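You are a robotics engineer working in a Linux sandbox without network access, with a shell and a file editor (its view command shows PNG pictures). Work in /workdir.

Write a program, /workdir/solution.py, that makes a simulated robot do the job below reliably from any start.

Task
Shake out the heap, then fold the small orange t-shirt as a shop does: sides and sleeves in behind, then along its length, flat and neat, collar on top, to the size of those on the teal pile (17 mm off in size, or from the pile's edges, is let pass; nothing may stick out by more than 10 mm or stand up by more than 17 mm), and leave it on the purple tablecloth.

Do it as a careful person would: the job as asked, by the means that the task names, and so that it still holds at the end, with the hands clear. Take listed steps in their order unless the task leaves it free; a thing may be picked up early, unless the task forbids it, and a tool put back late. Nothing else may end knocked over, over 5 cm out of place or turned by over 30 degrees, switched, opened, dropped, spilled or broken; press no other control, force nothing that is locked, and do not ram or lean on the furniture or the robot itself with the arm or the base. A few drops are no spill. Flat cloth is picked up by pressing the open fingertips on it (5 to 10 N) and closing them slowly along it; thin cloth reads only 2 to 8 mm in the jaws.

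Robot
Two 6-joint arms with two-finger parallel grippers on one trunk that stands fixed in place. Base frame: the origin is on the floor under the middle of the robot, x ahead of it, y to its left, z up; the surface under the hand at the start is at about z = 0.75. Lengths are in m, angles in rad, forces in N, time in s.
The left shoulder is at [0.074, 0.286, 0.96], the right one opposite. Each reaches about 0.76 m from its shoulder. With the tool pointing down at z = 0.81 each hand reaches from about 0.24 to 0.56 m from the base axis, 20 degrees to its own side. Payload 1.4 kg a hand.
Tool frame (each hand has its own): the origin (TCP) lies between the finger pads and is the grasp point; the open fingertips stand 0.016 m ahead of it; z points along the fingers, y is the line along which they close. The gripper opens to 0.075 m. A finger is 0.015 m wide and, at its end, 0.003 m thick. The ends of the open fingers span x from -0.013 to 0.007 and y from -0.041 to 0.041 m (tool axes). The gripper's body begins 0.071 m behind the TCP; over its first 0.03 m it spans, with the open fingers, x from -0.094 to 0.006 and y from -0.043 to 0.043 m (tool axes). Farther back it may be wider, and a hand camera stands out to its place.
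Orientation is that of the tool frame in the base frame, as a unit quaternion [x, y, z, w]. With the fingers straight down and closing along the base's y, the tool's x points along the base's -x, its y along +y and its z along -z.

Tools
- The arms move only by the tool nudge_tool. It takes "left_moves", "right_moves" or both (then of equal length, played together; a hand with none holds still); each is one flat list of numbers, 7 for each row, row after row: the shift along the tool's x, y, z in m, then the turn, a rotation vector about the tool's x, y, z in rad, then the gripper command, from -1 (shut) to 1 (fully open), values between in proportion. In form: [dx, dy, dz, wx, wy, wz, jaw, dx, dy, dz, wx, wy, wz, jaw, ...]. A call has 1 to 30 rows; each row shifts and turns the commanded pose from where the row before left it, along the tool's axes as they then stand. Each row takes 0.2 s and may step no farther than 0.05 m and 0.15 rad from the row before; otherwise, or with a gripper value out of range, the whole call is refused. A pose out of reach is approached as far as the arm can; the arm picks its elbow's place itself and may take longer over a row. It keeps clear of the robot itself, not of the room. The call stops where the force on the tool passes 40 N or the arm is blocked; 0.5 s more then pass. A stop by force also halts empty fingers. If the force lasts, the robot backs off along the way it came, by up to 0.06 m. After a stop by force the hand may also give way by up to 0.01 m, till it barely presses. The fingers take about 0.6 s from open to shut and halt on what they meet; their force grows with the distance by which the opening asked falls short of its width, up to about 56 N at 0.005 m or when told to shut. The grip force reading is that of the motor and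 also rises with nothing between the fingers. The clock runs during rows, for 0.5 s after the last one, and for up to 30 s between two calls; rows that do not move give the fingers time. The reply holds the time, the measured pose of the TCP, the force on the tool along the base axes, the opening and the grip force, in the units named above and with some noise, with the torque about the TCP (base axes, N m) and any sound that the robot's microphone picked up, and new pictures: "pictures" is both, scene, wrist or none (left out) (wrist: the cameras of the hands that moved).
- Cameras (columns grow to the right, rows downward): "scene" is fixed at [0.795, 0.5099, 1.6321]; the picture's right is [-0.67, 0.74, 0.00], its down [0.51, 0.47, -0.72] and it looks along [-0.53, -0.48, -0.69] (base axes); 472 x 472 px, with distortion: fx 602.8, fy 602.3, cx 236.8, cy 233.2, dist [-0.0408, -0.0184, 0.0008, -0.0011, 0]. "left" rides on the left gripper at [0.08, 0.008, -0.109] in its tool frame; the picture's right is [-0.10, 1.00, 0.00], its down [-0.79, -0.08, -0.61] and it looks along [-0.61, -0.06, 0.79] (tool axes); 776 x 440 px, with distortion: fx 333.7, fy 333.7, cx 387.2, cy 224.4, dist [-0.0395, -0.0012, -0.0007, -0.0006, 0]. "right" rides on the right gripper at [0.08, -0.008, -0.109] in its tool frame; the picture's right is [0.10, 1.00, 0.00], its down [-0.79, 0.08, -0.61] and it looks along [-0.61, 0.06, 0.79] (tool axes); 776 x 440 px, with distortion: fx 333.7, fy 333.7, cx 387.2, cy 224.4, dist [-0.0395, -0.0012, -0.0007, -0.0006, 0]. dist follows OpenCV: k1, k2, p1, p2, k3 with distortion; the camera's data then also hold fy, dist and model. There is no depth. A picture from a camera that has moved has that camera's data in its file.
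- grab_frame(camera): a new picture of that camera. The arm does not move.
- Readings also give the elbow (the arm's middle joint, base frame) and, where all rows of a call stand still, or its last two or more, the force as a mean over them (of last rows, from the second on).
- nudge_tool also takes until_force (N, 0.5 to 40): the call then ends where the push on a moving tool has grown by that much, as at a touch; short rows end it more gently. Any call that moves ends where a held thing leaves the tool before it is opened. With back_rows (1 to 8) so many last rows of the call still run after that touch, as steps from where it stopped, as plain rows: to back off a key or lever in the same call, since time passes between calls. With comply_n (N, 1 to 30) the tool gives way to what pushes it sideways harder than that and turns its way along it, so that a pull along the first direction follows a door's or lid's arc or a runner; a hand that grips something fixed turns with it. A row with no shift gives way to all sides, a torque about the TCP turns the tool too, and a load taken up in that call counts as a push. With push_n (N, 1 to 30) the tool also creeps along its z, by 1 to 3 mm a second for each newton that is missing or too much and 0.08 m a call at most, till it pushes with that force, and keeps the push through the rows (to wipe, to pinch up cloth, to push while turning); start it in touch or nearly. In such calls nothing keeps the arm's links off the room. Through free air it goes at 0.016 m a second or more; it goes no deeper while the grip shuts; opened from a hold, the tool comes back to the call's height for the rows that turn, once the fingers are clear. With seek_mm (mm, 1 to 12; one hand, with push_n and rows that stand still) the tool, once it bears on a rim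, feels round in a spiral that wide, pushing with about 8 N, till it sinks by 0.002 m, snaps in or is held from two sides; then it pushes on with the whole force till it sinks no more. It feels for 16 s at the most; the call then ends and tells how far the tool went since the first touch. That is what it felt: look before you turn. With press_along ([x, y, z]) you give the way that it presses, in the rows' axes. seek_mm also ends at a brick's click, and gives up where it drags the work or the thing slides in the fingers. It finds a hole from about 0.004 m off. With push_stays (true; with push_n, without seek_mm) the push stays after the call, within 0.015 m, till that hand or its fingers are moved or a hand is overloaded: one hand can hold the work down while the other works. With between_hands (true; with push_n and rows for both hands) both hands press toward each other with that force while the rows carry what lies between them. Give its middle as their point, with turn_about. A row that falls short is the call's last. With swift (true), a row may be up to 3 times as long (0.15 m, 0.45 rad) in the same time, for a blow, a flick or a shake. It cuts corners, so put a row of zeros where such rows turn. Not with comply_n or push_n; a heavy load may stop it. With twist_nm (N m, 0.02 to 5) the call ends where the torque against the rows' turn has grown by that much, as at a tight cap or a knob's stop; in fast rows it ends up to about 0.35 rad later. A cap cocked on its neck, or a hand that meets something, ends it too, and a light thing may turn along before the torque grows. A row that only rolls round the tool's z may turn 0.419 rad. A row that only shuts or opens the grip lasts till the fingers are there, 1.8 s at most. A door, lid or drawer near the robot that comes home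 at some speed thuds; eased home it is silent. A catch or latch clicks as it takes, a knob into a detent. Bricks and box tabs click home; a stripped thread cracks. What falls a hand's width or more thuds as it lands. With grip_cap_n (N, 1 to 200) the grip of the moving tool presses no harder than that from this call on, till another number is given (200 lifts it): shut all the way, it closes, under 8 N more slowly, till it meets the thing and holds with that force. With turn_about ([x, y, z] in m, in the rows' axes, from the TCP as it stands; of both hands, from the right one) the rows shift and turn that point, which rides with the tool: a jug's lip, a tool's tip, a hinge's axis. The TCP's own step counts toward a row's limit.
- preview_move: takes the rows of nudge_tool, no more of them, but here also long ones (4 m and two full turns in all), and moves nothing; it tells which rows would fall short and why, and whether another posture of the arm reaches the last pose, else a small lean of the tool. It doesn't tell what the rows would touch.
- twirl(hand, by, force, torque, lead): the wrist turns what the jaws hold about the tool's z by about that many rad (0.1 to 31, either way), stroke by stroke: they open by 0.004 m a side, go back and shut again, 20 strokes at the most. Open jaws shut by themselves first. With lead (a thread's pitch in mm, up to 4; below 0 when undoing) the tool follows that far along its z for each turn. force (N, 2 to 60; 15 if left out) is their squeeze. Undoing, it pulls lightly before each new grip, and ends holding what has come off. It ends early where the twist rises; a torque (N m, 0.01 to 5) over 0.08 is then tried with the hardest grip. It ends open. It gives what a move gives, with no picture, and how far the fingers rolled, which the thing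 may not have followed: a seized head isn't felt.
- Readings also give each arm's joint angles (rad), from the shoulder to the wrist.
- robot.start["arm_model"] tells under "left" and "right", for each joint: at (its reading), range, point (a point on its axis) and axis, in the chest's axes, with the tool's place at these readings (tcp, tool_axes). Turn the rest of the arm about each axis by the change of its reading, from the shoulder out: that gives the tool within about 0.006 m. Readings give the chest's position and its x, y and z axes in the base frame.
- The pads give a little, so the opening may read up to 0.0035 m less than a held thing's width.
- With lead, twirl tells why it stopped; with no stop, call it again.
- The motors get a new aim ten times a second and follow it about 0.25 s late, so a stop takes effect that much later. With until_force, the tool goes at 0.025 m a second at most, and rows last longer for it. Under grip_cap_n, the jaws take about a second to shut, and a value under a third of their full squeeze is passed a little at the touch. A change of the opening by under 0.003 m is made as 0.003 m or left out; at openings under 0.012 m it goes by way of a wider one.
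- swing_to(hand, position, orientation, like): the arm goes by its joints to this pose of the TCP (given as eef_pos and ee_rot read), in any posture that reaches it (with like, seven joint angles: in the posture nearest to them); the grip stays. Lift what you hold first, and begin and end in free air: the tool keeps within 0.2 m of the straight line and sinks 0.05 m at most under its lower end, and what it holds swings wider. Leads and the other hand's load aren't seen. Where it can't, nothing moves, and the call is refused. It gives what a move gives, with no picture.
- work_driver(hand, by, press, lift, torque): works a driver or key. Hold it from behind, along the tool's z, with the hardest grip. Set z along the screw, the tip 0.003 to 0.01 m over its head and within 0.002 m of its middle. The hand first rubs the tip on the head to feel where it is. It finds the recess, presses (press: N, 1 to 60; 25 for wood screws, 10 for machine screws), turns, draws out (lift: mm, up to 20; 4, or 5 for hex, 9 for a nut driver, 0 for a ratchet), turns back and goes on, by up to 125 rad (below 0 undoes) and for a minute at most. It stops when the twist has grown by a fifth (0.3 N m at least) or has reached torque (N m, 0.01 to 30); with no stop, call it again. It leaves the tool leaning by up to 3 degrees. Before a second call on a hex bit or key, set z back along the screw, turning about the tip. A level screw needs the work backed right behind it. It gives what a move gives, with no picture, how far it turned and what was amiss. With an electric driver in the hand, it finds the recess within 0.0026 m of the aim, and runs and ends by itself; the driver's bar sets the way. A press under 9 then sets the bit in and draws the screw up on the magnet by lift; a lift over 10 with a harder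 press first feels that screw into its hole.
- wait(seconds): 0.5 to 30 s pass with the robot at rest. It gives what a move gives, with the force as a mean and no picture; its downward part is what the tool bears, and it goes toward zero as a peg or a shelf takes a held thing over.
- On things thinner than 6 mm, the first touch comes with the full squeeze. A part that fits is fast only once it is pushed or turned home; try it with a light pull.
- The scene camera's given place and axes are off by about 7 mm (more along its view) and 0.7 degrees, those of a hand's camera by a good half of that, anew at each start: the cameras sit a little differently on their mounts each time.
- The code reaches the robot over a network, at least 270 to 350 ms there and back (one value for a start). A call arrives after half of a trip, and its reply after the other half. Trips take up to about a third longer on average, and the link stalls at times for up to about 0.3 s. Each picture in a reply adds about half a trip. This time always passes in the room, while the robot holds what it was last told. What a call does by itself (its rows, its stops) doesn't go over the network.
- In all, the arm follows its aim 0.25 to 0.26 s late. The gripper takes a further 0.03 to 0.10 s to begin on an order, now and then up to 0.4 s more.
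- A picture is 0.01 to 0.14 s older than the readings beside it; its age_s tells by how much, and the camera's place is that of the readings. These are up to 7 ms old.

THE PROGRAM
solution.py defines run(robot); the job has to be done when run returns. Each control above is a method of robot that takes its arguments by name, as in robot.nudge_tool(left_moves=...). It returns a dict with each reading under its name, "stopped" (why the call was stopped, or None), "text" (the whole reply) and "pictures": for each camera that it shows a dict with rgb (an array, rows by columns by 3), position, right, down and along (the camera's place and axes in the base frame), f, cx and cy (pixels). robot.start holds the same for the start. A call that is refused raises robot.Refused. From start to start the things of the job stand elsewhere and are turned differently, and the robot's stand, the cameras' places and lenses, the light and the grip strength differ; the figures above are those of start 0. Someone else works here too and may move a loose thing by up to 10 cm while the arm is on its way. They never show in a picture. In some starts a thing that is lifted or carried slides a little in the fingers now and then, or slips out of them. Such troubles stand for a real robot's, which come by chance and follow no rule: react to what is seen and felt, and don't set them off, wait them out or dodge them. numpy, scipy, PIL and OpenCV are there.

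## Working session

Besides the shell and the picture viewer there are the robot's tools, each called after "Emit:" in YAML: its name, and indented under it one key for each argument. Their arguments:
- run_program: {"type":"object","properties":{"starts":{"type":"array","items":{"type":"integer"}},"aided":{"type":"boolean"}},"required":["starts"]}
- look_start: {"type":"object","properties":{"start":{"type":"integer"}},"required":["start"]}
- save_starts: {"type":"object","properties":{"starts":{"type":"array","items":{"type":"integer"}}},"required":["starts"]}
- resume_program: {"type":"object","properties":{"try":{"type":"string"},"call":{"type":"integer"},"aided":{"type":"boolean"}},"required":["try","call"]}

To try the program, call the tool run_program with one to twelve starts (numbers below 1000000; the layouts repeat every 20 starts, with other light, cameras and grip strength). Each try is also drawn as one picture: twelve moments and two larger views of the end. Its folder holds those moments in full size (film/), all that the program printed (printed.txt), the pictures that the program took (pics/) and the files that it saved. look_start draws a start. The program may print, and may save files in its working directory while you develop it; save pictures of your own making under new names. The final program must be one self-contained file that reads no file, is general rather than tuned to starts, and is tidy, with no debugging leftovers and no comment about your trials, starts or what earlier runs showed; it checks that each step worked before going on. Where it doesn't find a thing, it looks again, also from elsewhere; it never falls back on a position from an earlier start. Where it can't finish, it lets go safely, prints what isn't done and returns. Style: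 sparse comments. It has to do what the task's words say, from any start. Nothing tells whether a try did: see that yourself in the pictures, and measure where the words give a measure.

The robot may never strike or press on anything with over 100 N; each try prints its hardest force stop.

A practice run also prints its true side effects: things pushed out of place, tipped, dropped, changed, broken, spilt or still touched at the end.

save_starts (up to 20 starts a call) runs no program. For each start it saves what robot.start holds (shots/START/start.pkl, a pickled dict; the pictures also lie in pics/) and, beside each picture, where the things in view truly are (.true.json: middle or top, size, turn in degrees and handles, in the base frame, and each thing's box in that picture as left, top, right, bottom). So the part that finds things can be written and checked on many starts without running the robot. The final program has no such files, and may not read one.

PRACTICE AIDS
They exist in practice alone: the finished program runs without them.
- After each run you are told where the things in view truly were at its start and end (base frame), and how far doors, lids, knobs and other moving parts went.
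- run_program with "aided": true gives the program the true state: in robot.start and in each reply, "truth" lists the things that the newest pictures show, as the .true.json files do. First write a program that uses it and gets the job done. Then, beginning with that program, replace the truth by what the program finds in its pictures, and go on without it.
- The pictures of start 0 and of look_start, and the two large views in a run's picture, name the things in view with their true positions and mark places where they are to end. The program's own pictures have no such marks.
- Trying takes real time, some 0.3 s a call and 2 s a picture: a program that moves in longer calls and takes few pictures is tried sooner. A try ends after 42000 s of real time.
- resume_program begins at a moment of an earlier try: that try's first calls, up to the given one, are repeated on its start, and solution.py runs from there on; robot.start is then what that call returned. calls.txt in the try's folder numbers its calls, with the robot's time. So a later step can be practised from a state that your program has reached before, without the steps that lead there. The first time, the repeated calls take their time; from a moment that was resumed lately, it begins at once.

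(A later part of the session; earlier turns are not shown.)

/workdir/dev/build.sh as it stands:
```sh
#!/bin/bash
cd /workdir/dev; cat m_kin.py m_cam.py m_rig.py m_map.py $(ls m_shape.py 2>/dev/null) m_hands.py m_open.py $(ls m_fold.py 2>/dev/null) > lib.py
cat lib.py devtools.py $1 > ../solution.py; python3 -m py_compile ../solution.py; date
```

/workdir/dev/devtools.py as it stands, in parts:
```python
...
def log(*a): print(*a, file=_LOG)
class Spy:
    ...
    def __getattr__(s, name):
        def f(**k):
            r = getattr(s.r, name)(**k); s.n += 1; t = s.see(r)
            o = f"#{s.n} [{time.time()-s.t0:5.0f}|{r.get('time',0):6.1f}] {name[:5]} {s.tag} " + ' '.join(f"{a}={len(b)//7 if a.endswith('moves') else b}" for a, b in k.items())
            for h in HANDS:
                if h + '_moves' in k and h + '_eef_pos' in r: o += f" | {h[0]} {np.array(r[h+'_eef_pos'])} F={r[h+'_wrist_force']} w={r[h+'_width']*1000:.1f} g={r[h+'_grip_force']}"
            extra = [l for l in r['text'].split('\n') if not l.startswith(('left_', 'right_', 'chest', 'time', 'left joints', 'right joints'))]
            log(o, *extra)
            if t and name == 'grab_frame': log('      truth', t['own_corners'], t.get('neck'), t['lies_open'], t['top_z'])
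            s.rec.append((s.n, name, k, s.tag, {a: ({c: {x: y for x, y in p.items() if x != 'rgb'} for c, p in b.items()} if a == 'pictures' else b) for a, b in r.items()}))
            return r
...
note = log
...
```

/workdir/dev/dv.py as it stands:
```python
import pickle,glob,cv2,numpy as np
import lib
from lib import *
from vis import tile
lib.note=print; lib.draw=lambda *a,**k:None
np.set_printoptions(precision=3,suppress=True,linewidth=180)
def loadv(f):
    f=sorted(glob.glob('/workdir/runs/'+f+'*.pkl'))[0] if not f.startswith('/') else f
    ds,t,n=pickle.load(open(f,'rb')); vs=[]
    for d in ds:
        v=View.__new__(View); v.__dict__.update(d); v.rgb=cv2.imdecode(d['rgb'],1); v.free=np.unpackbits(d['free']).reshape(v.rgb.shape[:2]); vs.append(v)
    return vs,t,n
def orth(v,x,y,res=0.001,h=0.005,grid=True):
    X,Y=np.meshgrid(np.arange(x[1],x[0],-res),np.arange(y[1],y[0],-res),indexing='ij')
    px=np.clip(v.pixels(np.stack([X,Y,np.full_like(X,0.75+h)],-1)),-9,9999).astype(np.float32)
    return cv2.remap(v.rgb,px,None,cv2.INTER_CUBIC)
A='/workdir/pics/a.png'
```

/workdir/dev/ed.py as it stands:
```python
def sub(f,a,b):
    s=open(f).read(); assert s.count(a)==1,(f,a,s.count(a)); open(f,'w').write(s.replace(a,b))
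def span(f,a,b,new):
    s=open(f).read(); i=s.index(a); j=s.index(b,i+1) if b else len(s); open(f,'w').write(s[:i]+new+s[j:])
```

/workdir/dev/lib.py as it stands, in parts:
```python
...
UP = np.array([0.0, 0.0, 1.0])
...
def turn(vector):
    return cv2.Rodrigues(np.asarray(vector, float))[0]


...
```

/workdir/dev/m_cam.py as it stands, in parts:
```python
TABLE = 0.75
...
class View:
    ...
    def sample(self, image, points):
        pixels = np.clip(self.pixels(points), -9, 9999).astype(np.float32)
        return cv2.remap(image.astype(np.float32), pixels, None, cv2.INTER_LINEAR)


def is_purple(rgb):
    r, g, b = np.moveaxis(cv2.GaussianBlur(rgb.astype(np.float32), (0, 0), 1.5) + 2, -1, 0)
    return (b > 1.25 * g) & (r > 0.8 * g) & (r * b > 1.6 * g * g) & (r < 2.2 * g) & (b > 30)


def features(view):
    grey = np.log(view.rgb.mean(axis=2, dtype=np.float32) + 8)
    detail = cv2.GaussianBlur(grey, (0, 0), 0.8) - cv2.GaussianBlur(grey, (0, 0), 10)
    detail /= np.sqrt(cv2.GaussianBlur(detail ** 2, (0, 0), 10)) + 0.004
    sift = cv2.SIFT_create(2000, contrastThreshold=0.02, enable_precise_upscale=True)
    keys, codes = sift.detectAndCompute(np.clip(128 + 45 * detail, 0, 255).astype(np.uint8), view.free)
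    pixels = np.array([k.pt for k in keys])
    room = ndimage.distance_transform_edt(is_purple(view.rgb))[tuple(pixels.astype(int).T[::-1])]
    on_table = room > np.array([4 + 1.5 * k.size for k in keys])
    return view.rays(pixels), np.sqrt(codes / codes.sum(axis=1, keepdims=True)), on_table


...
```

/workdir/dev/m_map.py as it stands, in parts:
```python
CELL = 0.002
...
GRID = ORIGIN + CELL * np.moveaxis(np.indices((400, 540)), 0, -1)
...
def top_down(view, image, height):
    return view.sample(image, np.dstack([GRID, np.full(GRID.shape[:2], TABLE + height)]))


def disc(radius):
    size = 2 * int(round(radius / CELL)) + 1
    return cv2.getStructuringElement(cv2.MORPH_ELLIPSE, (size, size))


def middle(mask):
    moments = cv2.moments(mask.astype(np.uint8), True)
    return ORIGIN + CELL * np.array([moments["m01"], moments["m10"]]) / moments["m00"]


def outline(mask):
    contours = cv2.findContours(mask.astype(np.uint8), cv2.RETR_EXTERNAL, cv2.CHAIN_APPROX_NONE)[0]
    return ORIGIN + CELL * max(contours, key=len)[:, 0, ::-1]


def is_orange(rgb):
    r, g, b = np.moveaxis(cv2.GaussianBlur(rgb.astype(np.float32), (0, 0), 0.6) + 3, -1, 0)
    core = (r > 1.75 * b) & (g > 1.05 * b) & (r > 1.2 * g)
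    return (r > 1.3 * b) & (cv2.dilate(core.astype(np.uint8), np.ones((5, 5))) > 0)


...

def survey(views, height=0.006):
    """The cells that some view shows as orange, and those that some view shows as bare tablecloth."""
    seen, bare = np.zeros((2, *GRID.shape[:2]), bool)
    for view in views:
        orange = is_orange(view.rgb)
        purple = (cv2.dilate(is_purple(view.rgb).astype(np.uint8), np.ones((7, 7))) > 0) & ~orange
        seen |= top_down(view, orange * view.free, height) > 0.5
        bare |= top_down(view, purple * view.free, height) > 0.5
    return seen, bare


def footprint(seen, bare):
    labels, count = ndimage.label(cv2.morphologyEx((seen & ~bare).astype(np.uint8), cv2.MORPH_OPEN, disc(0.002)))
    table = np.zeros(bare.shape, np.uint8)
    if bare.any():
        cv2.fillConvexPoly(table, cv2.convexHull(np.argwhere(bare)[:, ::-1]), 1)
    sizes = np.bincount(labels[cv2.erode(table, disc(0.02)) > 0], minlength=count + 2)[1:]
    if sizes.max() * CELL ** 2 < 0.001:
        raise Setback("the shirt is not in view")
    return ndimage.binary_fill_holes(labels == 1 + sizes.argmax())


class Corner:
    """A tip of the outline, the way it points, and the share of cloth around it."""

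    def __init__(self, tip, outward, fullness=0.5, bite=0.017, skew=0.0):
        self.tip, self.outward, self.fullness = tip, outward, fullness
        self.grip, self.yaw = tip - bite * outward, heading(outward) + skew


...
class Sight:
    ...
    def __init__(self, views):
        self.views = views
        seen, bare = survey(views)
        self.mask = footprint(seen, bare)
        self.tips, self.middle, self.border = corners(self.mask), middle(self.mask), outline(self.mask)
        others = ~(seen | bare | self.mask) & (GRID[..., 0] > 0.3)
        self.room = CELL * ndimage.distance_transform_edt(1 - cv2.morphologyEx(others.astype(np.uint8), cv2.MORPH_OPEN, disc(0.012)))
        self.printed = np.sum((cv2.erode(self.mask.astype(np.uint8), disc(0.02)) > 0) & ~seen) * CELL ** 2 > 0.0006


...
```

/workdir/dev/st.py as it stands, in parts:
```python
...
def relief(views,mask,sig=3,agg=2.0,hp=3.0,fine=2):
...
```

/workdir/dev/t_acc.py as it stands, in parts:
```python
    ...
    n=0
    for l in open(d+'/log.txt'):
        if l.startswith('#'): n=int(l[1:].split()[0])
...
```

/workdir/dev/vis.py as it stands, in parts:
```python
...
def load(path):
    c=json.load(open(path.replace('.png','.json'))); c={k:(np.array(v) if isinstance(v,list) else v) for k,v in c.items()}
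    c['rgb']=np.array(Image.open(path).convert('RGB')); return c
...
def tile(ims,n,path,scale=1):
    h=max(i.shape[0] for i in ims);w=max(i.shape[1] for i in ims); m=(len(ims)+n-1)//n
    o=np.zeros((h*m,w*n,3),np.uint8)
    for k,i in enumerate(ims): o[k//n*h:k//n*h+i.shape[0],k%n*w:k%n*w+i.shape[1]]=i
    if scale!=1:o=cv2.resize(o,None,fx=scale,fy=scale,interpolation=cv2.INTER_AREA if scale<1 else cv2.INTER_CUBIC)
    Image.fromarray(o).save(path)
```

View /workdir/pics/a.png

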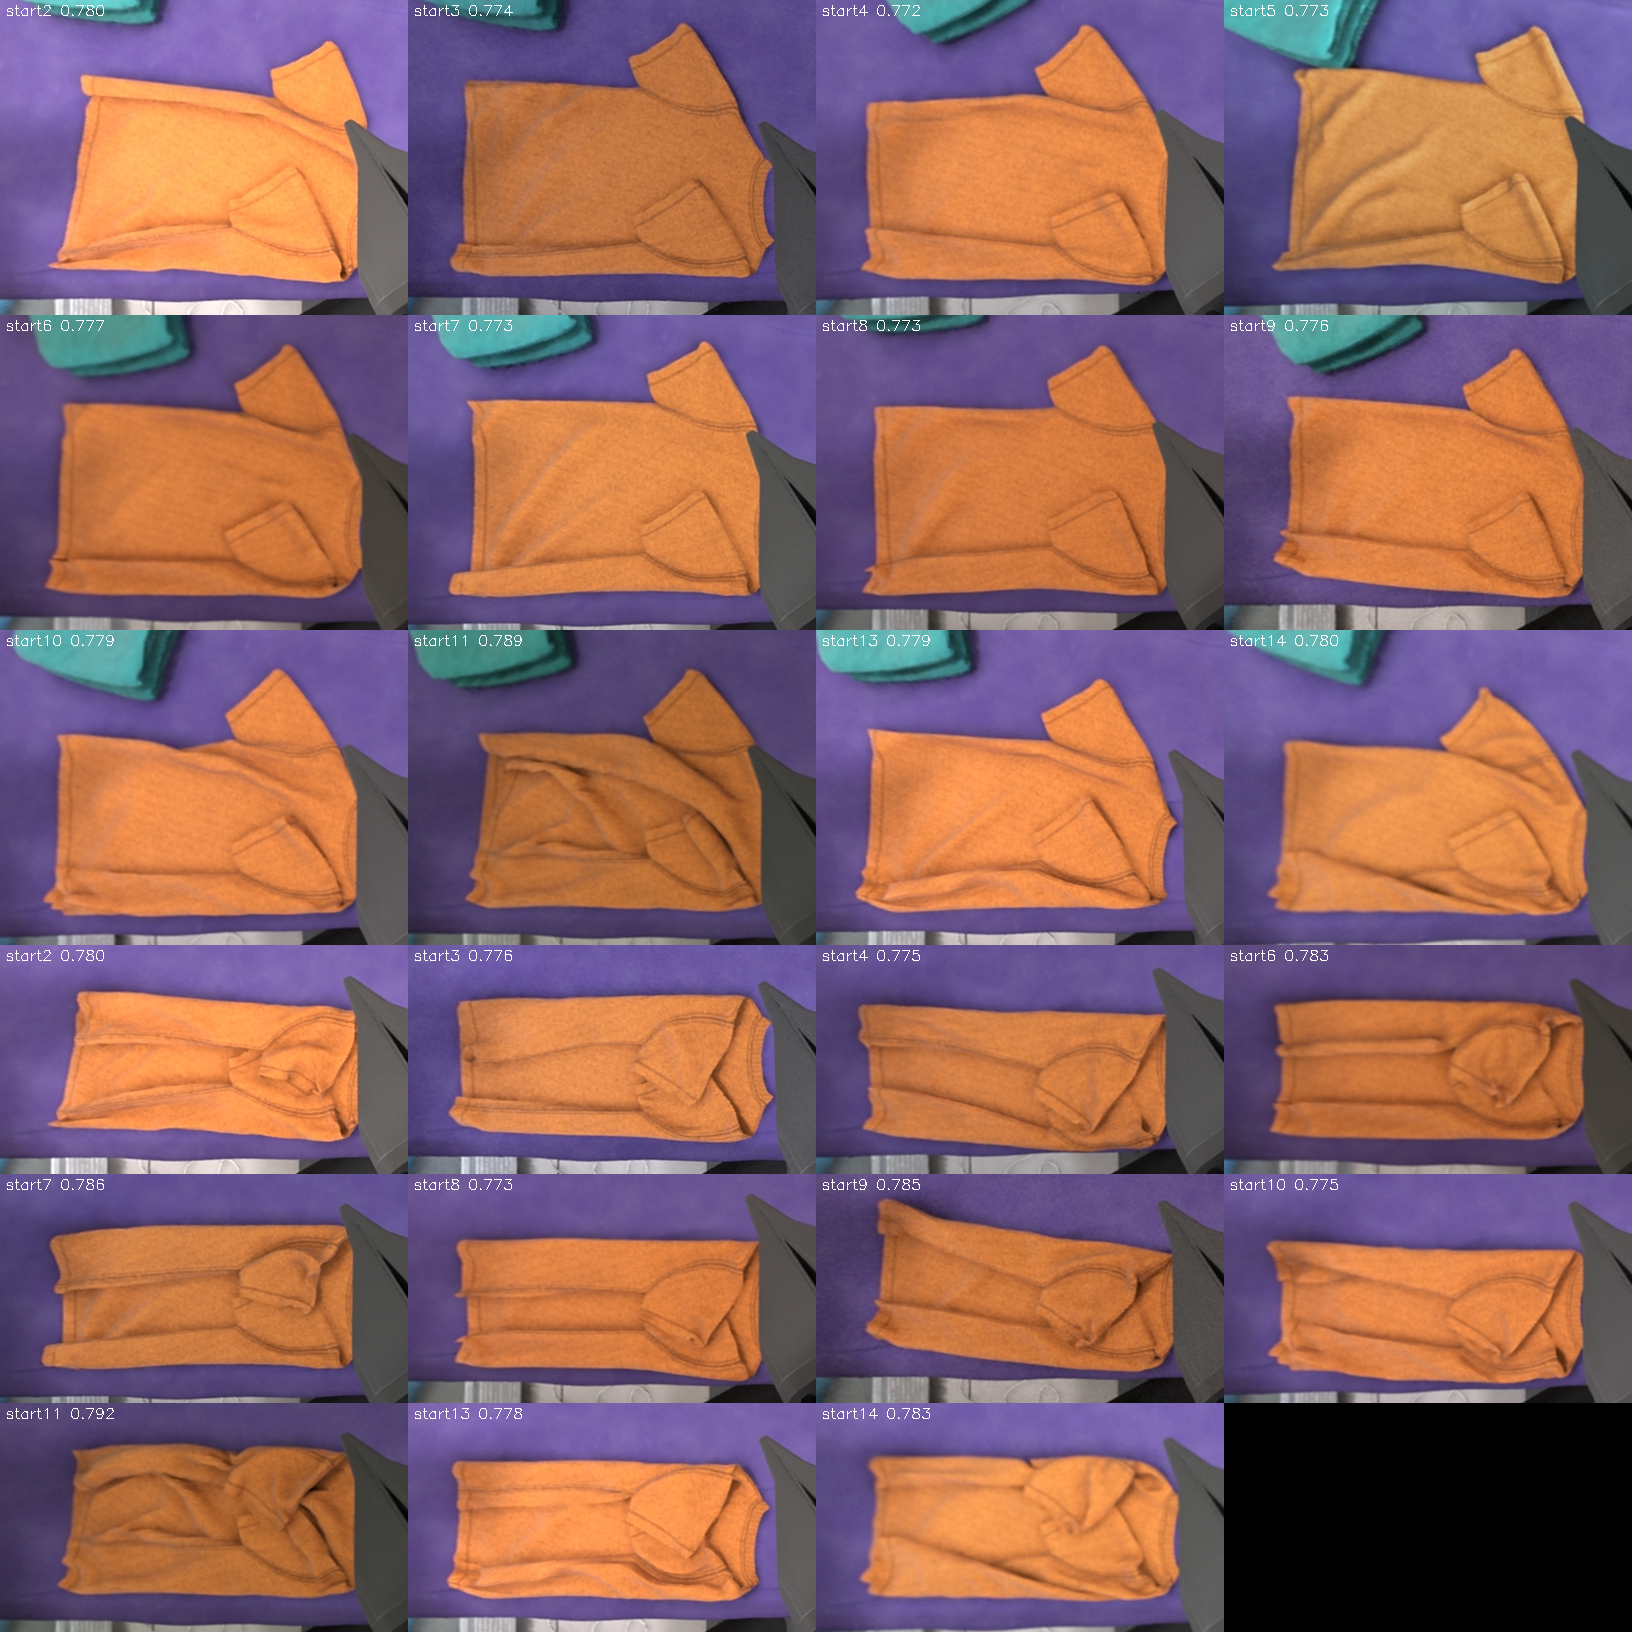

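```bash
cd /workdir/dev; grep -E "^(look|lengthwise|  hover|  hang|line|SETB)" ../runs/014_start13/log.txt | cut -c1-150; cat > v3.py <<'E'
from dv import *
import sys,re
ims=[]
for k in sys.argv[2].split(','):
    d=f'/workdir/runs/{sys.argv[1]}_start{k}'; fs=sorted(glob.glob(d+f'/d*_look.pkl')); txt=open(d+'/log.txt').read()
    for f in fs[-int(sys.argv[3]):]:
        vs,t,n=loadv(f); im=orth(vs[0],(0.18,0.64),(-0.4,0.27),0.0016,0.006).copy(); px=lambda p:(int((0.27-p[1])/0.0016),int((0.64-p[0])/0.0016))
        im2=orth(vs[1],(0.18,0.64),(-0.4,0.27),0.0016,0.006); im[:,:190]=im2[:,:190]
        part=txt.split('-> '+f.split('/')[-1][:-4])[1].split('->')[0]
        for m in re.findall(r'hover \w+ \[([^\]]*)\] \[([^\]]*)\]',part): cv2.circle(im,px(np.array(m[0].split(),float)+np.array(m[1].split(),float)),4,(0,255,0),1)
        for c,p in zip('ABST',t['own_corners']): cv2.circle(im,px(p),2,(0,0,0),-1)
        cv2.putText(im,f"{k} {f.split('/')[-1][:3]} {t['top_z']:.3f}",(5,15),0,0.5,(255,255,255)); ims.append(im)
tile(ims,int(sys.argv[3]),A,1)
E
python3 v3.py 014 2,5,7,11,13,14 4
```

```text
look 0.348 creased True print False open 0.2 [0.437 0.013 2.948 3.143 0.001]
  hover right [0.379 0.213] [0.02  0.014] 0.01 yaw 31 out 11 lean 38
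  hover left [ 0.385 -0.049] [0. 0.] 0.96 yaw 39 out 39 lean 0
  hang 0.38 0.388
look 0.947 creased True print False open 0.78 [ 0.455 -0.042 -0.498  3.647  0.211]
  hover right [ 0.606 -0.248] [0.002 0.002] 0.97 yaw -15 out -15 lean 27
  hover left [0.418 0.043] [0. 0.] 0.94 yaw 77 out 77 lean 0
  hang 0.482 0.484
look 0.925 creased True print False open 0.7 [ 0.015 -0.353  2.48   0.746 -0.221]
  hover left [0.254 0.025] [ 0.004 -0.002] 0.97 yaw 64 out 64 lean 0
  hover right [ 0.512 -0.171] [0.002 0.002] 0.99 yaw -42 out -42 lean 0
lengthwise [ 0.145 -0.043  0.155 -0.42 ] 0.355 0.327
  hang 0.35 0.355
look 0.944 creased True print True open 0.82 [ 0.354 -0.248  3.148  0.032  0.114]
  hover left [0.453 0.153] [0.002 0.   ] 0.95 yaw 90 out 90 lean 0
  hover right [ 0.459 -0.213] [0.    0.004] 0.97 yaw -90 out -90 lean 0
lengthwise [-0.105 -0.024 -0.102 -0.42 ] 0.374 0.365
  hang 0.37 0.374
look 0.971 creased True print False open 0.72 [ 0.296 -0.222  3.075  0.072  0.064]
line [ 0.23   0.203  0.233 -0.188] [0.095 0.065]
  hover left [0.47  0.169] [0.002 0.004] 0.97 yaw -94 out -4 lean 0
  hover right [ 0.538 -0.123] [0.002 0.002] 0.97 yaw 96 out -4 lean 20
line [ 0.227 -0.001  0.418 -0.004]
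  hover left [ 0.242 -0.195] [-0.004 -0.004] 0.84 yaw -80 out -91 lean 38
  hover right [ 0.398 -0.192] [0.002 0.002] 0.97 yaw 49 out -91 lean 0
```

View /workdir/pics/a.png

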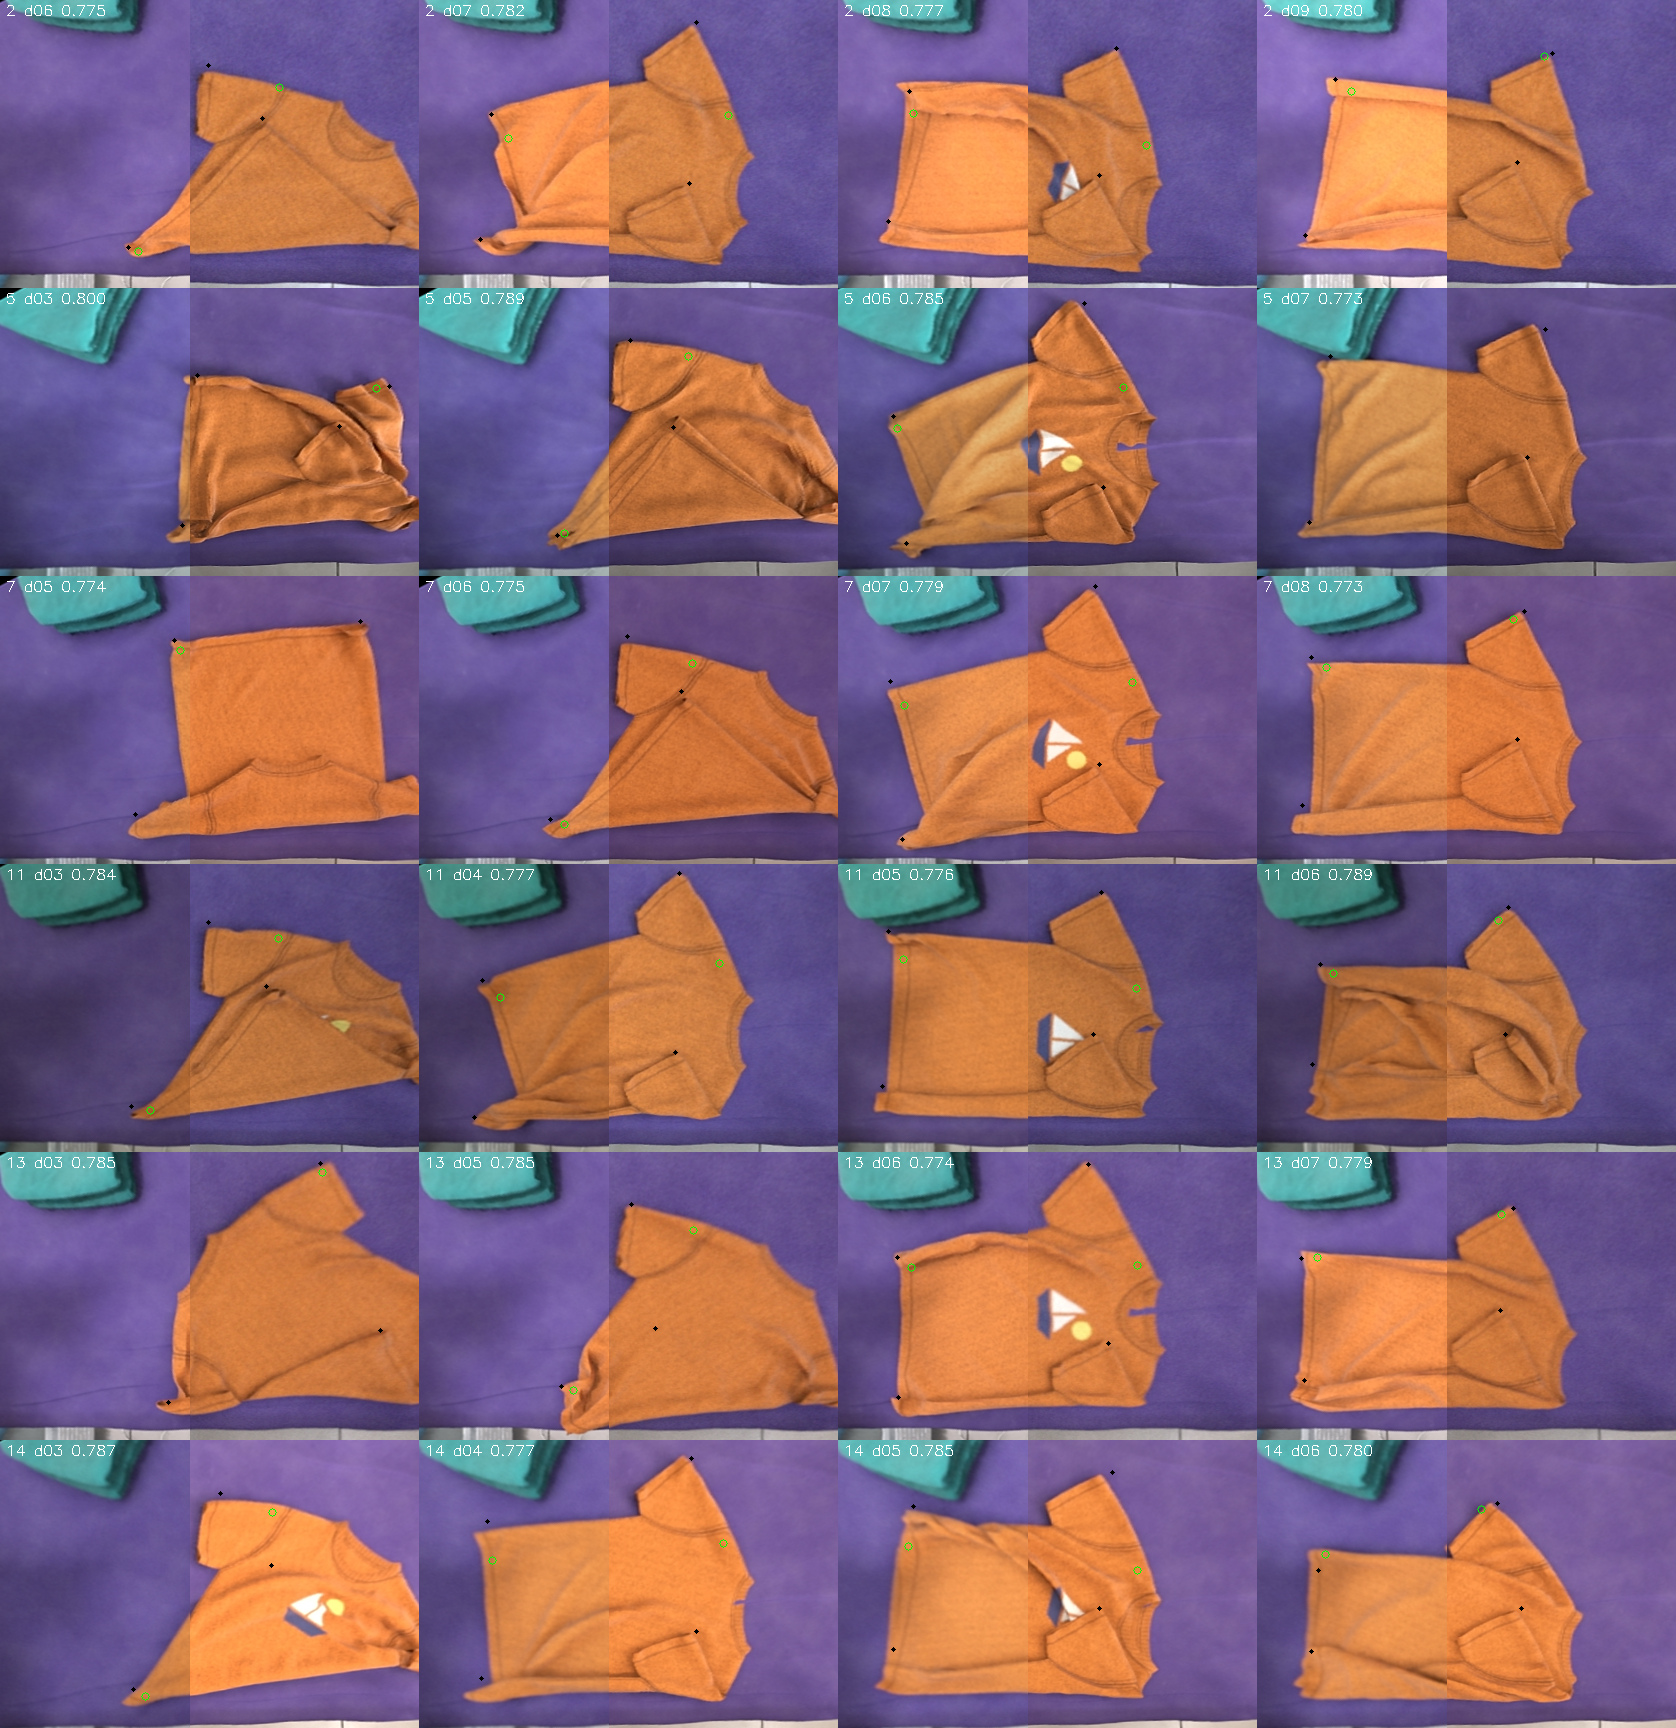

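```bash
cd /workdir/dev; mkdir -p old14; cp m_*.py old14/; python3 - <<'E'
import json,glob
for k in (2,3,5,7):
    for f in glob.glob(f'/workdir/shots/{k}/pics/*.true.json'):
        for t in json.load(open(f))['things']:
            if 'teal' in t['name']: print(k,t)
E
cat > t_pile.py <<'E'
from dv import *
ims=[]
for k in (2,5,7,13):
    vs,t,n=loadv(f'014_start{k}/d01_look')
    rec=pickle.load(open(f'/workdir/runs/014_start{k}/rec.pkl','rb'))
    T=next([t for t in r[4]['truth'] if 'teal' in t['name']] for r in rec if any('teal' in t['name'] for t in r[4].get('truth') or []))
    print(k,T)
    for i in (0,1,2,3,4,5,12): ims.append(orth(vs[i],(0.5,0.88),(-0.08,0.3),0.0018,0.04))
tile(ims,7,A,1)
E
python3 t_pile.py
```

```text
2 {'name': 'folded teal t-shirt', 'centre': [0.711, 0.134, 0.781], 'size': [0.189, 0.229, 0.021], 'yaw': -94.0, 'tilt': 0, 'foot_top_z': [0.771, 0.792], 'box': [355, 171, 465, 228]}
2 {'name': 'folded teal t-shirt', 'centre': [0.709, 0.122, 0.76], 'size': [0.189, 0.229, 0.021], 'yaw': -96.0, 'tilt': 0, 'foot_top_z': [0.748, 0.772], 'box': [362, 214, 460, 237]}
2 {'name': 'folded teal t-shirt', 'centre': [0.711, 0.134, 0.781], 'size': [0.189, 0.229, 0.021], 'yaw': -94.0, 'tilt': 0, 'foot_top_z': [0.771, 0.792], 'box': [556, 288, 650, 374]}
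2 {'name': 'folded teal t-shirt', 'centre': [0.709, 0.122, 0.76], 'size': [0.189, 0.229, 0.021], 'yaw': -96.0, 'tilt': 0, 'foot_top_z': [0.748, 0.772], 'box': [542, 273, 642, 300]}
2 {'name': 'folded teal t-shirt', 'centre': [0.711, 0.134, 0.781], 'size': [0.189, 0.229, 0.021], 'yaw': -94.0, 'tilt': 0, 'foot_top_z': [0.771, 0.792], 'box': [358, 308, 483, 393]}
2 {'name': 'folded teal t-shirt', 'centre': [0.709, 0.122, 0.76], 'size': [0.189, 0.229, 0.021], 'yaw': -96.0, 'tilt': 0, 'foot_top_z': [0.748, 0.772], 'box': [357, 294, 479, 376]}
3 {'name': 'folded teal t-shirt', 'centre': [0.702, 0.141, 0.781], 'size': [0.189, 0.229, 0.021], 'yaw': -97.0, 'tilt': 0, 'foot_top_z': [0.771, 0.792], 'box': [323, 360, 468, 475]}
3 {'name': 'folded teal t-shirt', 'centre': [0.7, 0.127, 0.76], 'size': [0.189, 0.229, 0.021], 'yaw': -99.0, 'tilt': 0, 'foot_top_z': [0.748, 0.772], 'box': [320, 373, 455, 475]}
3 {'name': 'folded teal t-shirt', 'centre': [0.702, 0.141, 0.781], 'size': [0.189, 0.229, 0.021], 'yaw': -97.0, 'tilt': 0, 'foot_top_z': [0.771, 0.792], 'box': [577, 304, 632, 347]}
3 {'name': 'folded teal t-shirt', 'centre': [0.7, 0.127, 0.76], 'size': [0.189, 0.229, 0.021], 'yaw': -99.0, 'tilt': 0, 'foot_top_z': [0.748, 0.772], 'box': [562, 290, 626, 315]}
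3 {'name': 'folded teal t-shirt', 'centre': [0.702, 0.141, 0.781], 'size': [0.189, 0.229, 0.021], 'yaw': -97.0, 'tilt': 0, 'foot_top_z': [0.771, 0.792], 'box': [395, 281, 489, 356]}
3 {'name': 'folded teal t-shirt', 'centre': [0.7, 0.127, 0.76], 'size': [0.189, 0.229, 0.021], 'yaw': -99.0, 'tilt': 0, 'foot_top_z': [0.748, 0.772], 'box': [390, 266, 477, 346]}
5 {'name': 'folded teal t-shirt', 'centre': [0.661, 0.133, 0.781], 'size': [0.189, 0.229, 0.021], 'yaw': -110.0, 'tilt': 0, 'foot_top_z': [0.771, 0.792], 'box': [387, 290, 478, 403]}
5 {'name': 'folded teal t-shirt', 'centre': [0.656, 0.129, 0.76], 'size': [0.189, 0.229, 0.021], 'yaw': -113.0, 'tilt': 0, 'foot_top_z': [0.748, 0.772], 'box': [382, 312, 478, 406]}
5 {'name': 'folded teal t-shirt', 'centre': [0.661, 0.133, 0.781], 'size': [0.189, 0.229, 0.021], 'yaw': -110.0, 'tilt': 0, 'foot_top_z': [0.771, 0.792], 'box': [446, 283, 606, 357]}
5 {'name': 'folded teal t-shirt', 'centre': [0.656, 0.129, 0.76], 'size': [0.189, 0.229, 0.021], 'yaw': -113.0, 'tilt': 0, 'foot_top_z': [0.748, 0.772], 'box': [442, 263, 599, 337]}
5 {'name': 'folded teal t-shirt', 'centre': [0.661, 0.133, 0.781], 'size': [0.189, 0.229, 0.021], 'yaw': -110.0, 'tilt': 0, 'foot_top_z': [0.771, 0.792], 'box': [402, 286, 490, 374]}
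5 {'name': 'folded teal t-shirt', 'centre': [0.656, 0.129, 0.76], 'size': [0.189, 0.229, 0.021], 'yaw': -113.0, 'tilt': 0, 'foot_top_z': [0.748, 0.772], 'box': [397, 271, 477, 355]}
7 {'name': 'folded teal t-shirt', 'centre': [0.683, 0.124, 0.781], 'size': [0.189, 0.229, 0.021], 'yaw': -74.0, 'tilt': 0, 'foot_top_z': [0.771, 0.792], 'box': [148, 378, 248, 472]}
7 {'name': 'folded teal t-shirt', 'centre': [0.685, 0.122, 0.76], 'size': [0.189, 0.229, 0.021], 'yaw': -77.0, 'tilt': 0, 'foot_top_z': [0.748, 0.772], 'box': [145, 408, 241, 475]}
7 {'name': 'folded teal t-shirt', 'centre': [0.683, 0.124, 0.781], 'size': [0.189, 0.229, 0.021], 'yaw': -74.0, 'tilt': 0, 'foot_top_z': [0.771, 0.792], 'box': [579, 294, 665, 382]}
7 {'name': 'folded teal t-shirt', 'centre': [0.685, 0.122, 0.76], 'size': [0.189, 0.229, 0.021], 'yaw': -77.0, 'tilt': 0, 'foot_top_z': [0.748, 0.772], 'box': [566, 281, 654, 300]}
7 {'name': 'folded teal t-shirt', 'centre': [0.683, 0.124, 0.781], 'size': [0.189, 0.229, 0.021], 'yaw': -74.0, 'tilt': 0, 'foot_top_z': [0.771, 0.792], 'box': [324, 288, 469, 390]}
7 {'name': 'folded teal t-shirt', 'centre': [0.685, 0.122, 0.76], 'size': [0.189, 0.229, 0.021], 'yaw': -77.0, 'tilt': 0, 'foot_top_z': [0.748, 0.772], 'box': [321, 276, 453, 320]}
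2 [{'name': 'folded teal t-shirt', 'centre': [0.711, 0.134, 0.781], 'size': [0.189, 0.229, 0.021], 'yaw': -94.0, 'tilt': 0, 'foot_top_z': [0.771, 0.792]}, {'name': 'folded teal t-shirt', 'centre': [0.709, 0.122, 0.76], 'size': [0.189, 0.229, 0.021], 'yaw': -96.0, 'tilt': 0, 'foot_top_z': [0.748, 0.772]}]
5 [{'name': 'folded teal t-shirt', 'centre': [0.661, 0.133, 0.781], 'size': [0.189, 0.229, 0.021], 'yaw': -110.0, 'tilt': 0, 'foot_top_z': [0.771, 0.792]}, {'name': 'folded teal t-shirt', 'centre': [0.656, 0.129, 0.76], 'size': [0.189, 0.229, 0.021], 'yaw': -113.0, 'tilt': 0, 'foot_top_z': [0.748, 0.772]}]
7 [{'name': 'folded teal t-shirt', 'centre': [0.683, 0.124, 0.781], 'size': [0.189, 0.229, 0.021], 'yaw': -74.0, 'tilt': 0, 'foot_top_z': [0.771, 0.792]}, {'name': 'folded teal t-shirt', 'centre': [0.685, 0.122, 0.76], 'size': [0.189, 0.229, 0.021], 'yaw': -77.0, 'tilt': 0, 'foot_top_z': [0.748, 0.772]}]
13 [{'name': 'folded teal t-shirt', 'centre': [0.671, 0.155, 0.781], 'size': [0.189, 0.229, 0.021], 'yaw': -82.0, 'tilt': 0, 'foot_top_z': [0.771, 0.792]}, {'name': 'folded teal t-shirt', 'centre': [0.673, 0.151, 0.76], 'size': [0.189, 0.229, 0.021], 'yaw': -85.0, 'tilt': 0, 'foot_top_z': [0.748, 0.772]}]
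```

View /workdir/pics/a.png

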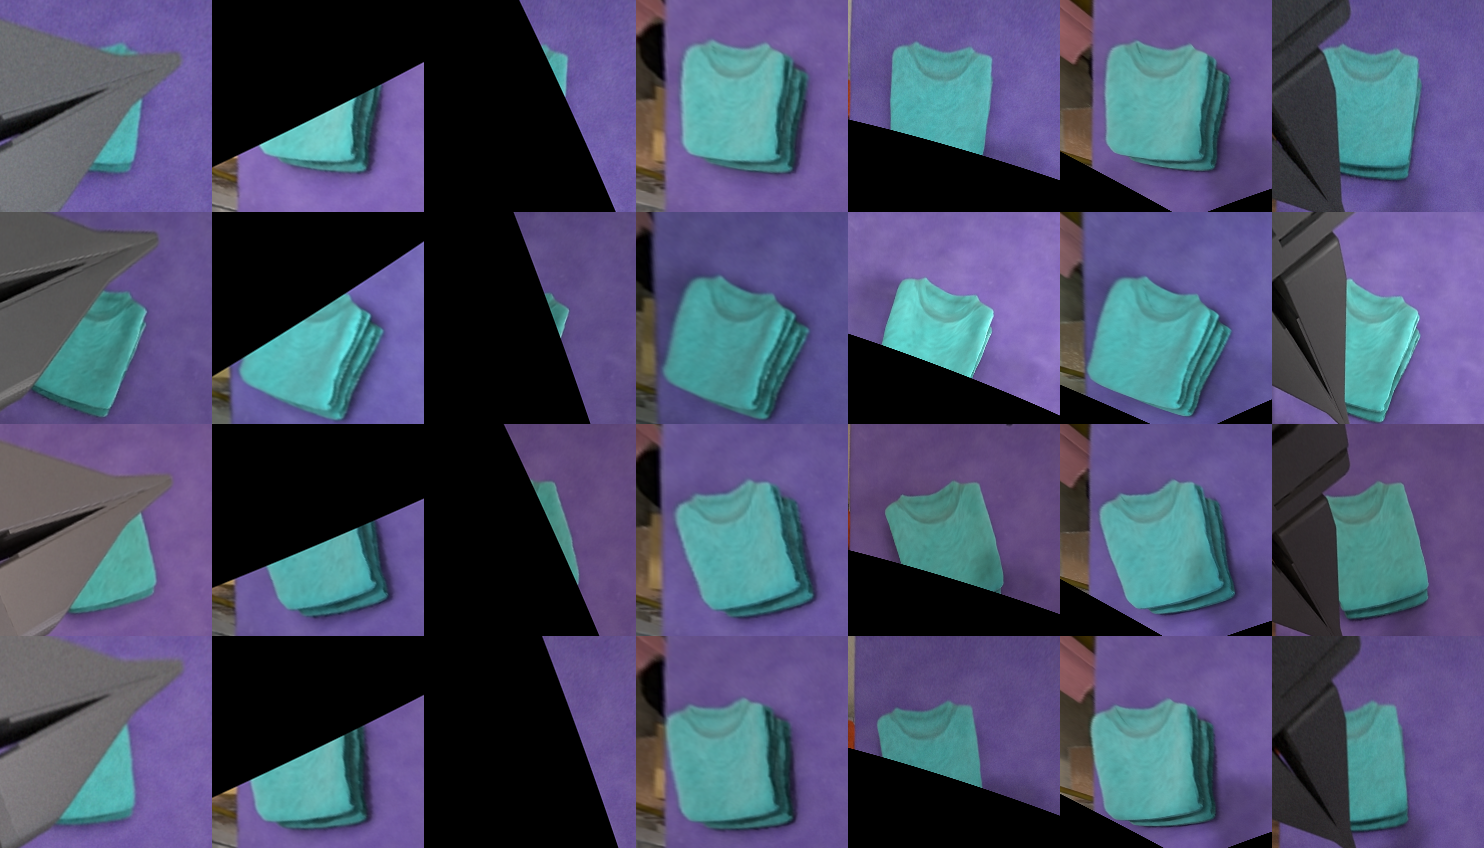

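```bash
cd /workdir/dev; python3 - <<'E'
from ed import *
span('m_map.py','def survey(','def footprint(','''def survey(views, height=0.006, colour=is_orange):
    """The cells that some view shows in this colour, and those that some view shows as bare tablecloth."""
    seen, bare = np.zeros((2, *GRID.shape[:2]), bool)
    for view in views:
        cloth = colour(view.rgb)
        purple = (cv2.dilate(is_purple(view.rgb).astype(np.uint8), np.ones((7, 7))) > 0) & ~cloth
        seen |= top_down(view, cloth * view.free, height) > 0.5
        bare |= top_down(view, purple * view.free, height) > 0.5
    return seen, bare


''')
sub('m_map.py','class Corner:','''def relief(views, mask, colour=is_orange):
    """The cloth's height in each cell: the level at which the views agree on its weave."""
    box = ndimage.find_objects(grown(mask, 0.016).astype(int))[0]
    xy, levels = cv2.resize(GRID[box], None, fx=2, fy=2), np.arange(0, 0.072, 0.002)
    images = [np.dstack([blur(np.log(v.rgb.mean(axis=2) + 8), 0.7), v.free, ndimage.binary_fill_holes(colour(v.rgb) | (v.free == 0))])
              for v in views]
    costs = []
    for level in levels:
        points = np.dstack([xy, np.full(xy.shape[:2], TABLE + level)])
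        total = squares = count = outside = 0
        for view, image in zip(views, images):
            grey, free, cloth = np.moveaxis(view.sample(image, points), -1, 0)
            valid = free * (cloth > 0.99)
            weave = (grey - blur(grey * valid, 6) / (blur(valid, 6) + 1e-4)) * valid
            weave /= np.sqrt(blur(weave ** 2, 6) / (blur(valid, 6) + 1e-3)) + 0.002
            total, squares, count, outside = total + weave, squares + weave ** 2, count + valid, outside + free * (1 - cloth)
        agreement = blur(total ** 2 - squares, 6) / (blur(count * (count - 1), 6) + 2)
        costs.append(mask[box] * cv2.resize(0.15 * outside - agreement, None, fx=0.5, fy=0.5, interpolation=cv2.INTER_AREA))
    steps, smoothed = np.minimum(60 * np.abs(levels[:, None] - levels), 2)[..., None], 0
    for axis, way in itertools.product((1, 2), (1, -1)):
        path = np.moveaxis(np.array(costs), axis, 0)[::way]
        for i in range(1, len(path)):
            path[i] += (path[i - 1] + steps).min(axis=1) - path[i - 1].min(axis=0)
        smoothed = smoothed + np.moveaxis(path[::way], 0, axis)
    heights = np.zeros(mask.shape)
    heights[box] = ndimage.median_filter(levels[smoothed.argmin(axis=0)] * mask[box], 5)
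    return heights


def rectangle(points):
    """Middle, axes and size (shorter side first) of the smallest rectangle around the points."""
    centre, size, angle = cv2.minAreaRect(np.float32(points))
    order = np.argsort(size)
    return np.array(centre), turn(np.radians(angle) * UP)[:2, :2].T[order], np.array(size)[order] + CELL / 2


def pile_size(views):
    mask = footprint(*survey(views, 0.02, is_teal))
    top = np.median(relief(views, mask, is_teal)[grown(mask, -0.03)])
    note("pile top", top)  # DEV
    return rectangle(outline(footprint(*survey(views, top - 0.006, is_teal))))[2]


class Corner:''')
sub('m_map.py','def middle(mask):','''def grown(mask, by):
    return (cv2.dilate if by > 0 else cv2.erode)(mask.astype(np.uint8), disc(abs(by))) > 0


def middle(mask):''')
sub('m_cam.py','def is_purple(rgb):\n    r, g, b = np.moveaxis(cv2.GaussianBlur(rgb.astype(np.float32), (0, 0), 1.5) + 2','def blur(image, sigma):\n    return cv2.GaussianBlur(np.asarray(image, np.float32), (0, 0), sigma)\n\n\ndef is_purple(rgb):\n    r, g, b = np.moveaxis(blur(rgb, 1.5) + 2')
sub('m_cam.py','cv2.GaussianBlur(grey, (0, 0), 0.8) - cv2.GaussianBlur(grey, (0, 0), 10)','blur(grey, 0.8) - blur(grey, 10)')
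sub('m_cam.py','cv2.GaussianBlur(detail ** 2, (0, 0), 10)','blur(detail ** 2, 10)')
s=open('m_map.py').read().replace('cv2.GaussianBlur(rgb.astype(np.float32), (0, 0), 0.6)','blur(rgb, 0.6)').replace('cv2.erode(table, disc(0.02)) > 0','grown(table, -0.02)').replace('(cv2.erode(self.mask.astype(np.uint8), disc(0.02)) > 0)','grown(self.mask, -0.02)'); open('m_map.py','w').write(s)
E
./build.sh e8.py; cat > t_pile.py <<'E'
from dv import *
import time
lib.note=lambda *a:print(a[1],end=' ')
for f in sorted(glob.glob('/workdir/runs/014_*/d01_look.pkl'))+sorted(glob.glob('/workdir/runs/013_*/d01_look.pkl'))[:5]:
    vs,t,n=loadv(f); t0=time.time()
    print(f.split('/')[3],len(vs),pile_size(vs),round(time.time()-t0,1),*[rectangle(outline(footprint(*survey(vs,h,is_teal))))[2] for h in (0.028,0.034,0.04)])
E
python3 t_pile.py
```

```text
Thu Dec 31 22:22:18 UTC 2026
0.034 014_start10 14 [0.186 0.225] 6.8 [0.186 0.225] [0.182 0.218] [0.176 0.208]
0.036000000000000004 014_start11 14 [0.183 0.232] 7.3 [0.183 0.235] [0.181 0.229] [0.176 0.228]
0.034 014_start13 14 [0.182 0.229] 6.8 [0.182 0.229] [0.179 0.222] [0.171 0.213]
0.036000000000000004 014_start14 14 [0.183 0.225] 7.3 [0.186 0.227] [0.181 0.218] [0.174 0.21 ]
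0.036000000000000004 014_start2 14 [0.182 0.229] 6.0 [0.183 0.231] [0.179 0.225] [0.176 0.217]
0.034 014_start3 14 [0.186 0.23 ] 6.6 [0.186 0.23 ] [0.18  0.224] [0.172 0.215]
0.036000000000000004 014_start4 14 [0.188 0.231] 7.5 [0.186 0.233] [0.184 0.225] [0.176 0.217]
0.036000000000000004 014_start5 14 [0.187 0.222] 7.1 [0.187 0.224] [0.184 0.216] [0.177 0.207]
0.034 014_start6 14 [0.181 0.233] 6.4 [0.181 0.233] [0.18  0.226] [0.175 0.216]
0.036000000000000004 014_start7 14 [0.181 0.234] 6.6 [0.181 0.236] [0.18  0.233] [0.177 0.225]
0.034 014_start8 14 [0.184 0.231] 5.9 [0.184 0.231] [0.18  0.226] [0.174 0.215]
0.032 014_start9 14 [0.175 0.231] 6.8 [0.174 0.228] [0.164 0.22 ] [0.152 0.209]
0.036000000000000004 013_start0 14 [0.185 0.228] 7.6 [0.185 0.229] [0.182 0.225] [0.176 0.213]
0.034 013_start1 14 [0.187 0.23 ] 6.9 [0.187 0.23 ] [0.181 0.225] [0.173 0.218]
0.034 013_start10 14 [0.185 0.226] 7.3 [0.185 0.226] [0.182 0.219] [0.176 0.207]
0.036000000000000004 013_start11 14 [0.185 0.233] 7.1 [0.185 0.234] [0.182 0.228] [0.177 0.217]
0.036000000000000004 013_start12 14 [0.182 0.23 ] 8.1 [0.182 0.234] [0.182 0.224] [0.178 0.214]
```

```bash
cd /workdir/dev; grep -h "^calibrated" ../runs/014_start{9,8,7,5,2}/log.txt; cat t_acc.py | head -30; cat > t_p2.py <<'E'
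from dv import *
vs,t,n=loadv('014_start9/d01_look'); ims=[]
for v in vs:
    s,b=survey([v],0.026,is_teal); im=top_down(v,v.rgb,0.026).astype(np.uint8); e=lambda m:m&~grown(m,-0.002)
    im[e(b)]=(255,255,0); m=footprint(*survey(vs,0.026,is_teal)); im[e(m)]=(255,0,0)
    ims.append(im[190:380,300:490][::-1,::-1])
tile(ims,7,A,1)
E
python3 t_p2.py
```

```text
calibrated 434 [-0.003 -0.01  -0.002  0.033 -0.008 -0.066] [ 0.004  0.001 -0.001 -0.061  0.005 -0.071]
calibrated 812 [ 0.018 -0.01  -0.003 -0.055  0.002  0.015] [-0.013  0.001 -0.008 -0.008 -0.023 -0.008]
calibrated 1887 [ 0.008 -0.008 -0.004  0.044  0.023  0.009] [ 0.004 -0.004 -0.004  0.042  0.004  0.031]
calibrated 2632 [-0.011 -0.002  0.     0.023  0.01  -0.064] [ 0.016 -0.006 -0.003 -0.013 -0.024 -0.027]
calibrated 847 [0.007 0.005 0.004 0.026 0.005 0.018] [ 0.009 -0.002 -0.006 -0.006  0.013  0.031]
from dv import *
from fake import Fake
import re,sys
E={h:[] for h in HANDS}
for d in glob.glob('/workdir/runs/%s_start*'%sys.argv[1]):
    k=int(d.split('start')[1]); rec={r[0]:r for r in pickle.load(open(d+'/rec.pkl','rb'))}; rig=Rig(Fake(k%20))
    for h,v in pickle.load(open(d+'/cal.pkl','rb')).items(): rig.flex[h].values=v
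    n=0
    for l in open(d+'/log.txt'):
        if l.startswith('#'): n=int(l[1:].split()[0])
        m=re.match(r'  hover (\w+) \[(.*?)\] \[(.*?)\] ([\d.]+)',l)
        if m and float(m[4])>0.7 and n>30:
            h=m[1]; p=np.fromstring(m[2],sep=' '); s=np.fromstring(m[3],sep=' ')
            js=[j for j in range(n,n+8) if j in rec and 'push_n' in rec[j][2]]
            if len(js)<2: continue
            i=max(j for j in range(n-4,n+1) if rec[j][1]=='nudge_tool'); out=[]
            for j,t in ((i,p),(js[0],p+s),(js[1],p+s)):
                rig.state=rec[j][4]; out+=list(rig.pose(h)[0][:2]-t)
            E[h].append(out+list(s))
    if k in (10,0,18,11,4,12,17) and sys.argv[1]=='013':
        r=[r for r in rec.values() if r[1]=='nudge_tool'][-1][4]; rig.state=r
        J={h:rig.arms[h].chain(rig.joints(h))[2] for h in HANDS}; B=rig.balls('left',*rig.reading('left'))
        D=np.linalg.norm(B[:,None,:3]-np.linspace(J['right'][1],J['right'][2],6),axis=2)-B[:,None,3]
        print(k,'upper arm axis to left balls',D.min().round(3),np.unravel_index(D.argmin(),D.shape), rig.joints('right'))
for h in HANDS: e=np.array(E[h])*1000; print(h,len(e),'hover|touch|pinched|shift mean',e.mean(0).round(1),'sd',e.std(0).round(1))
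```

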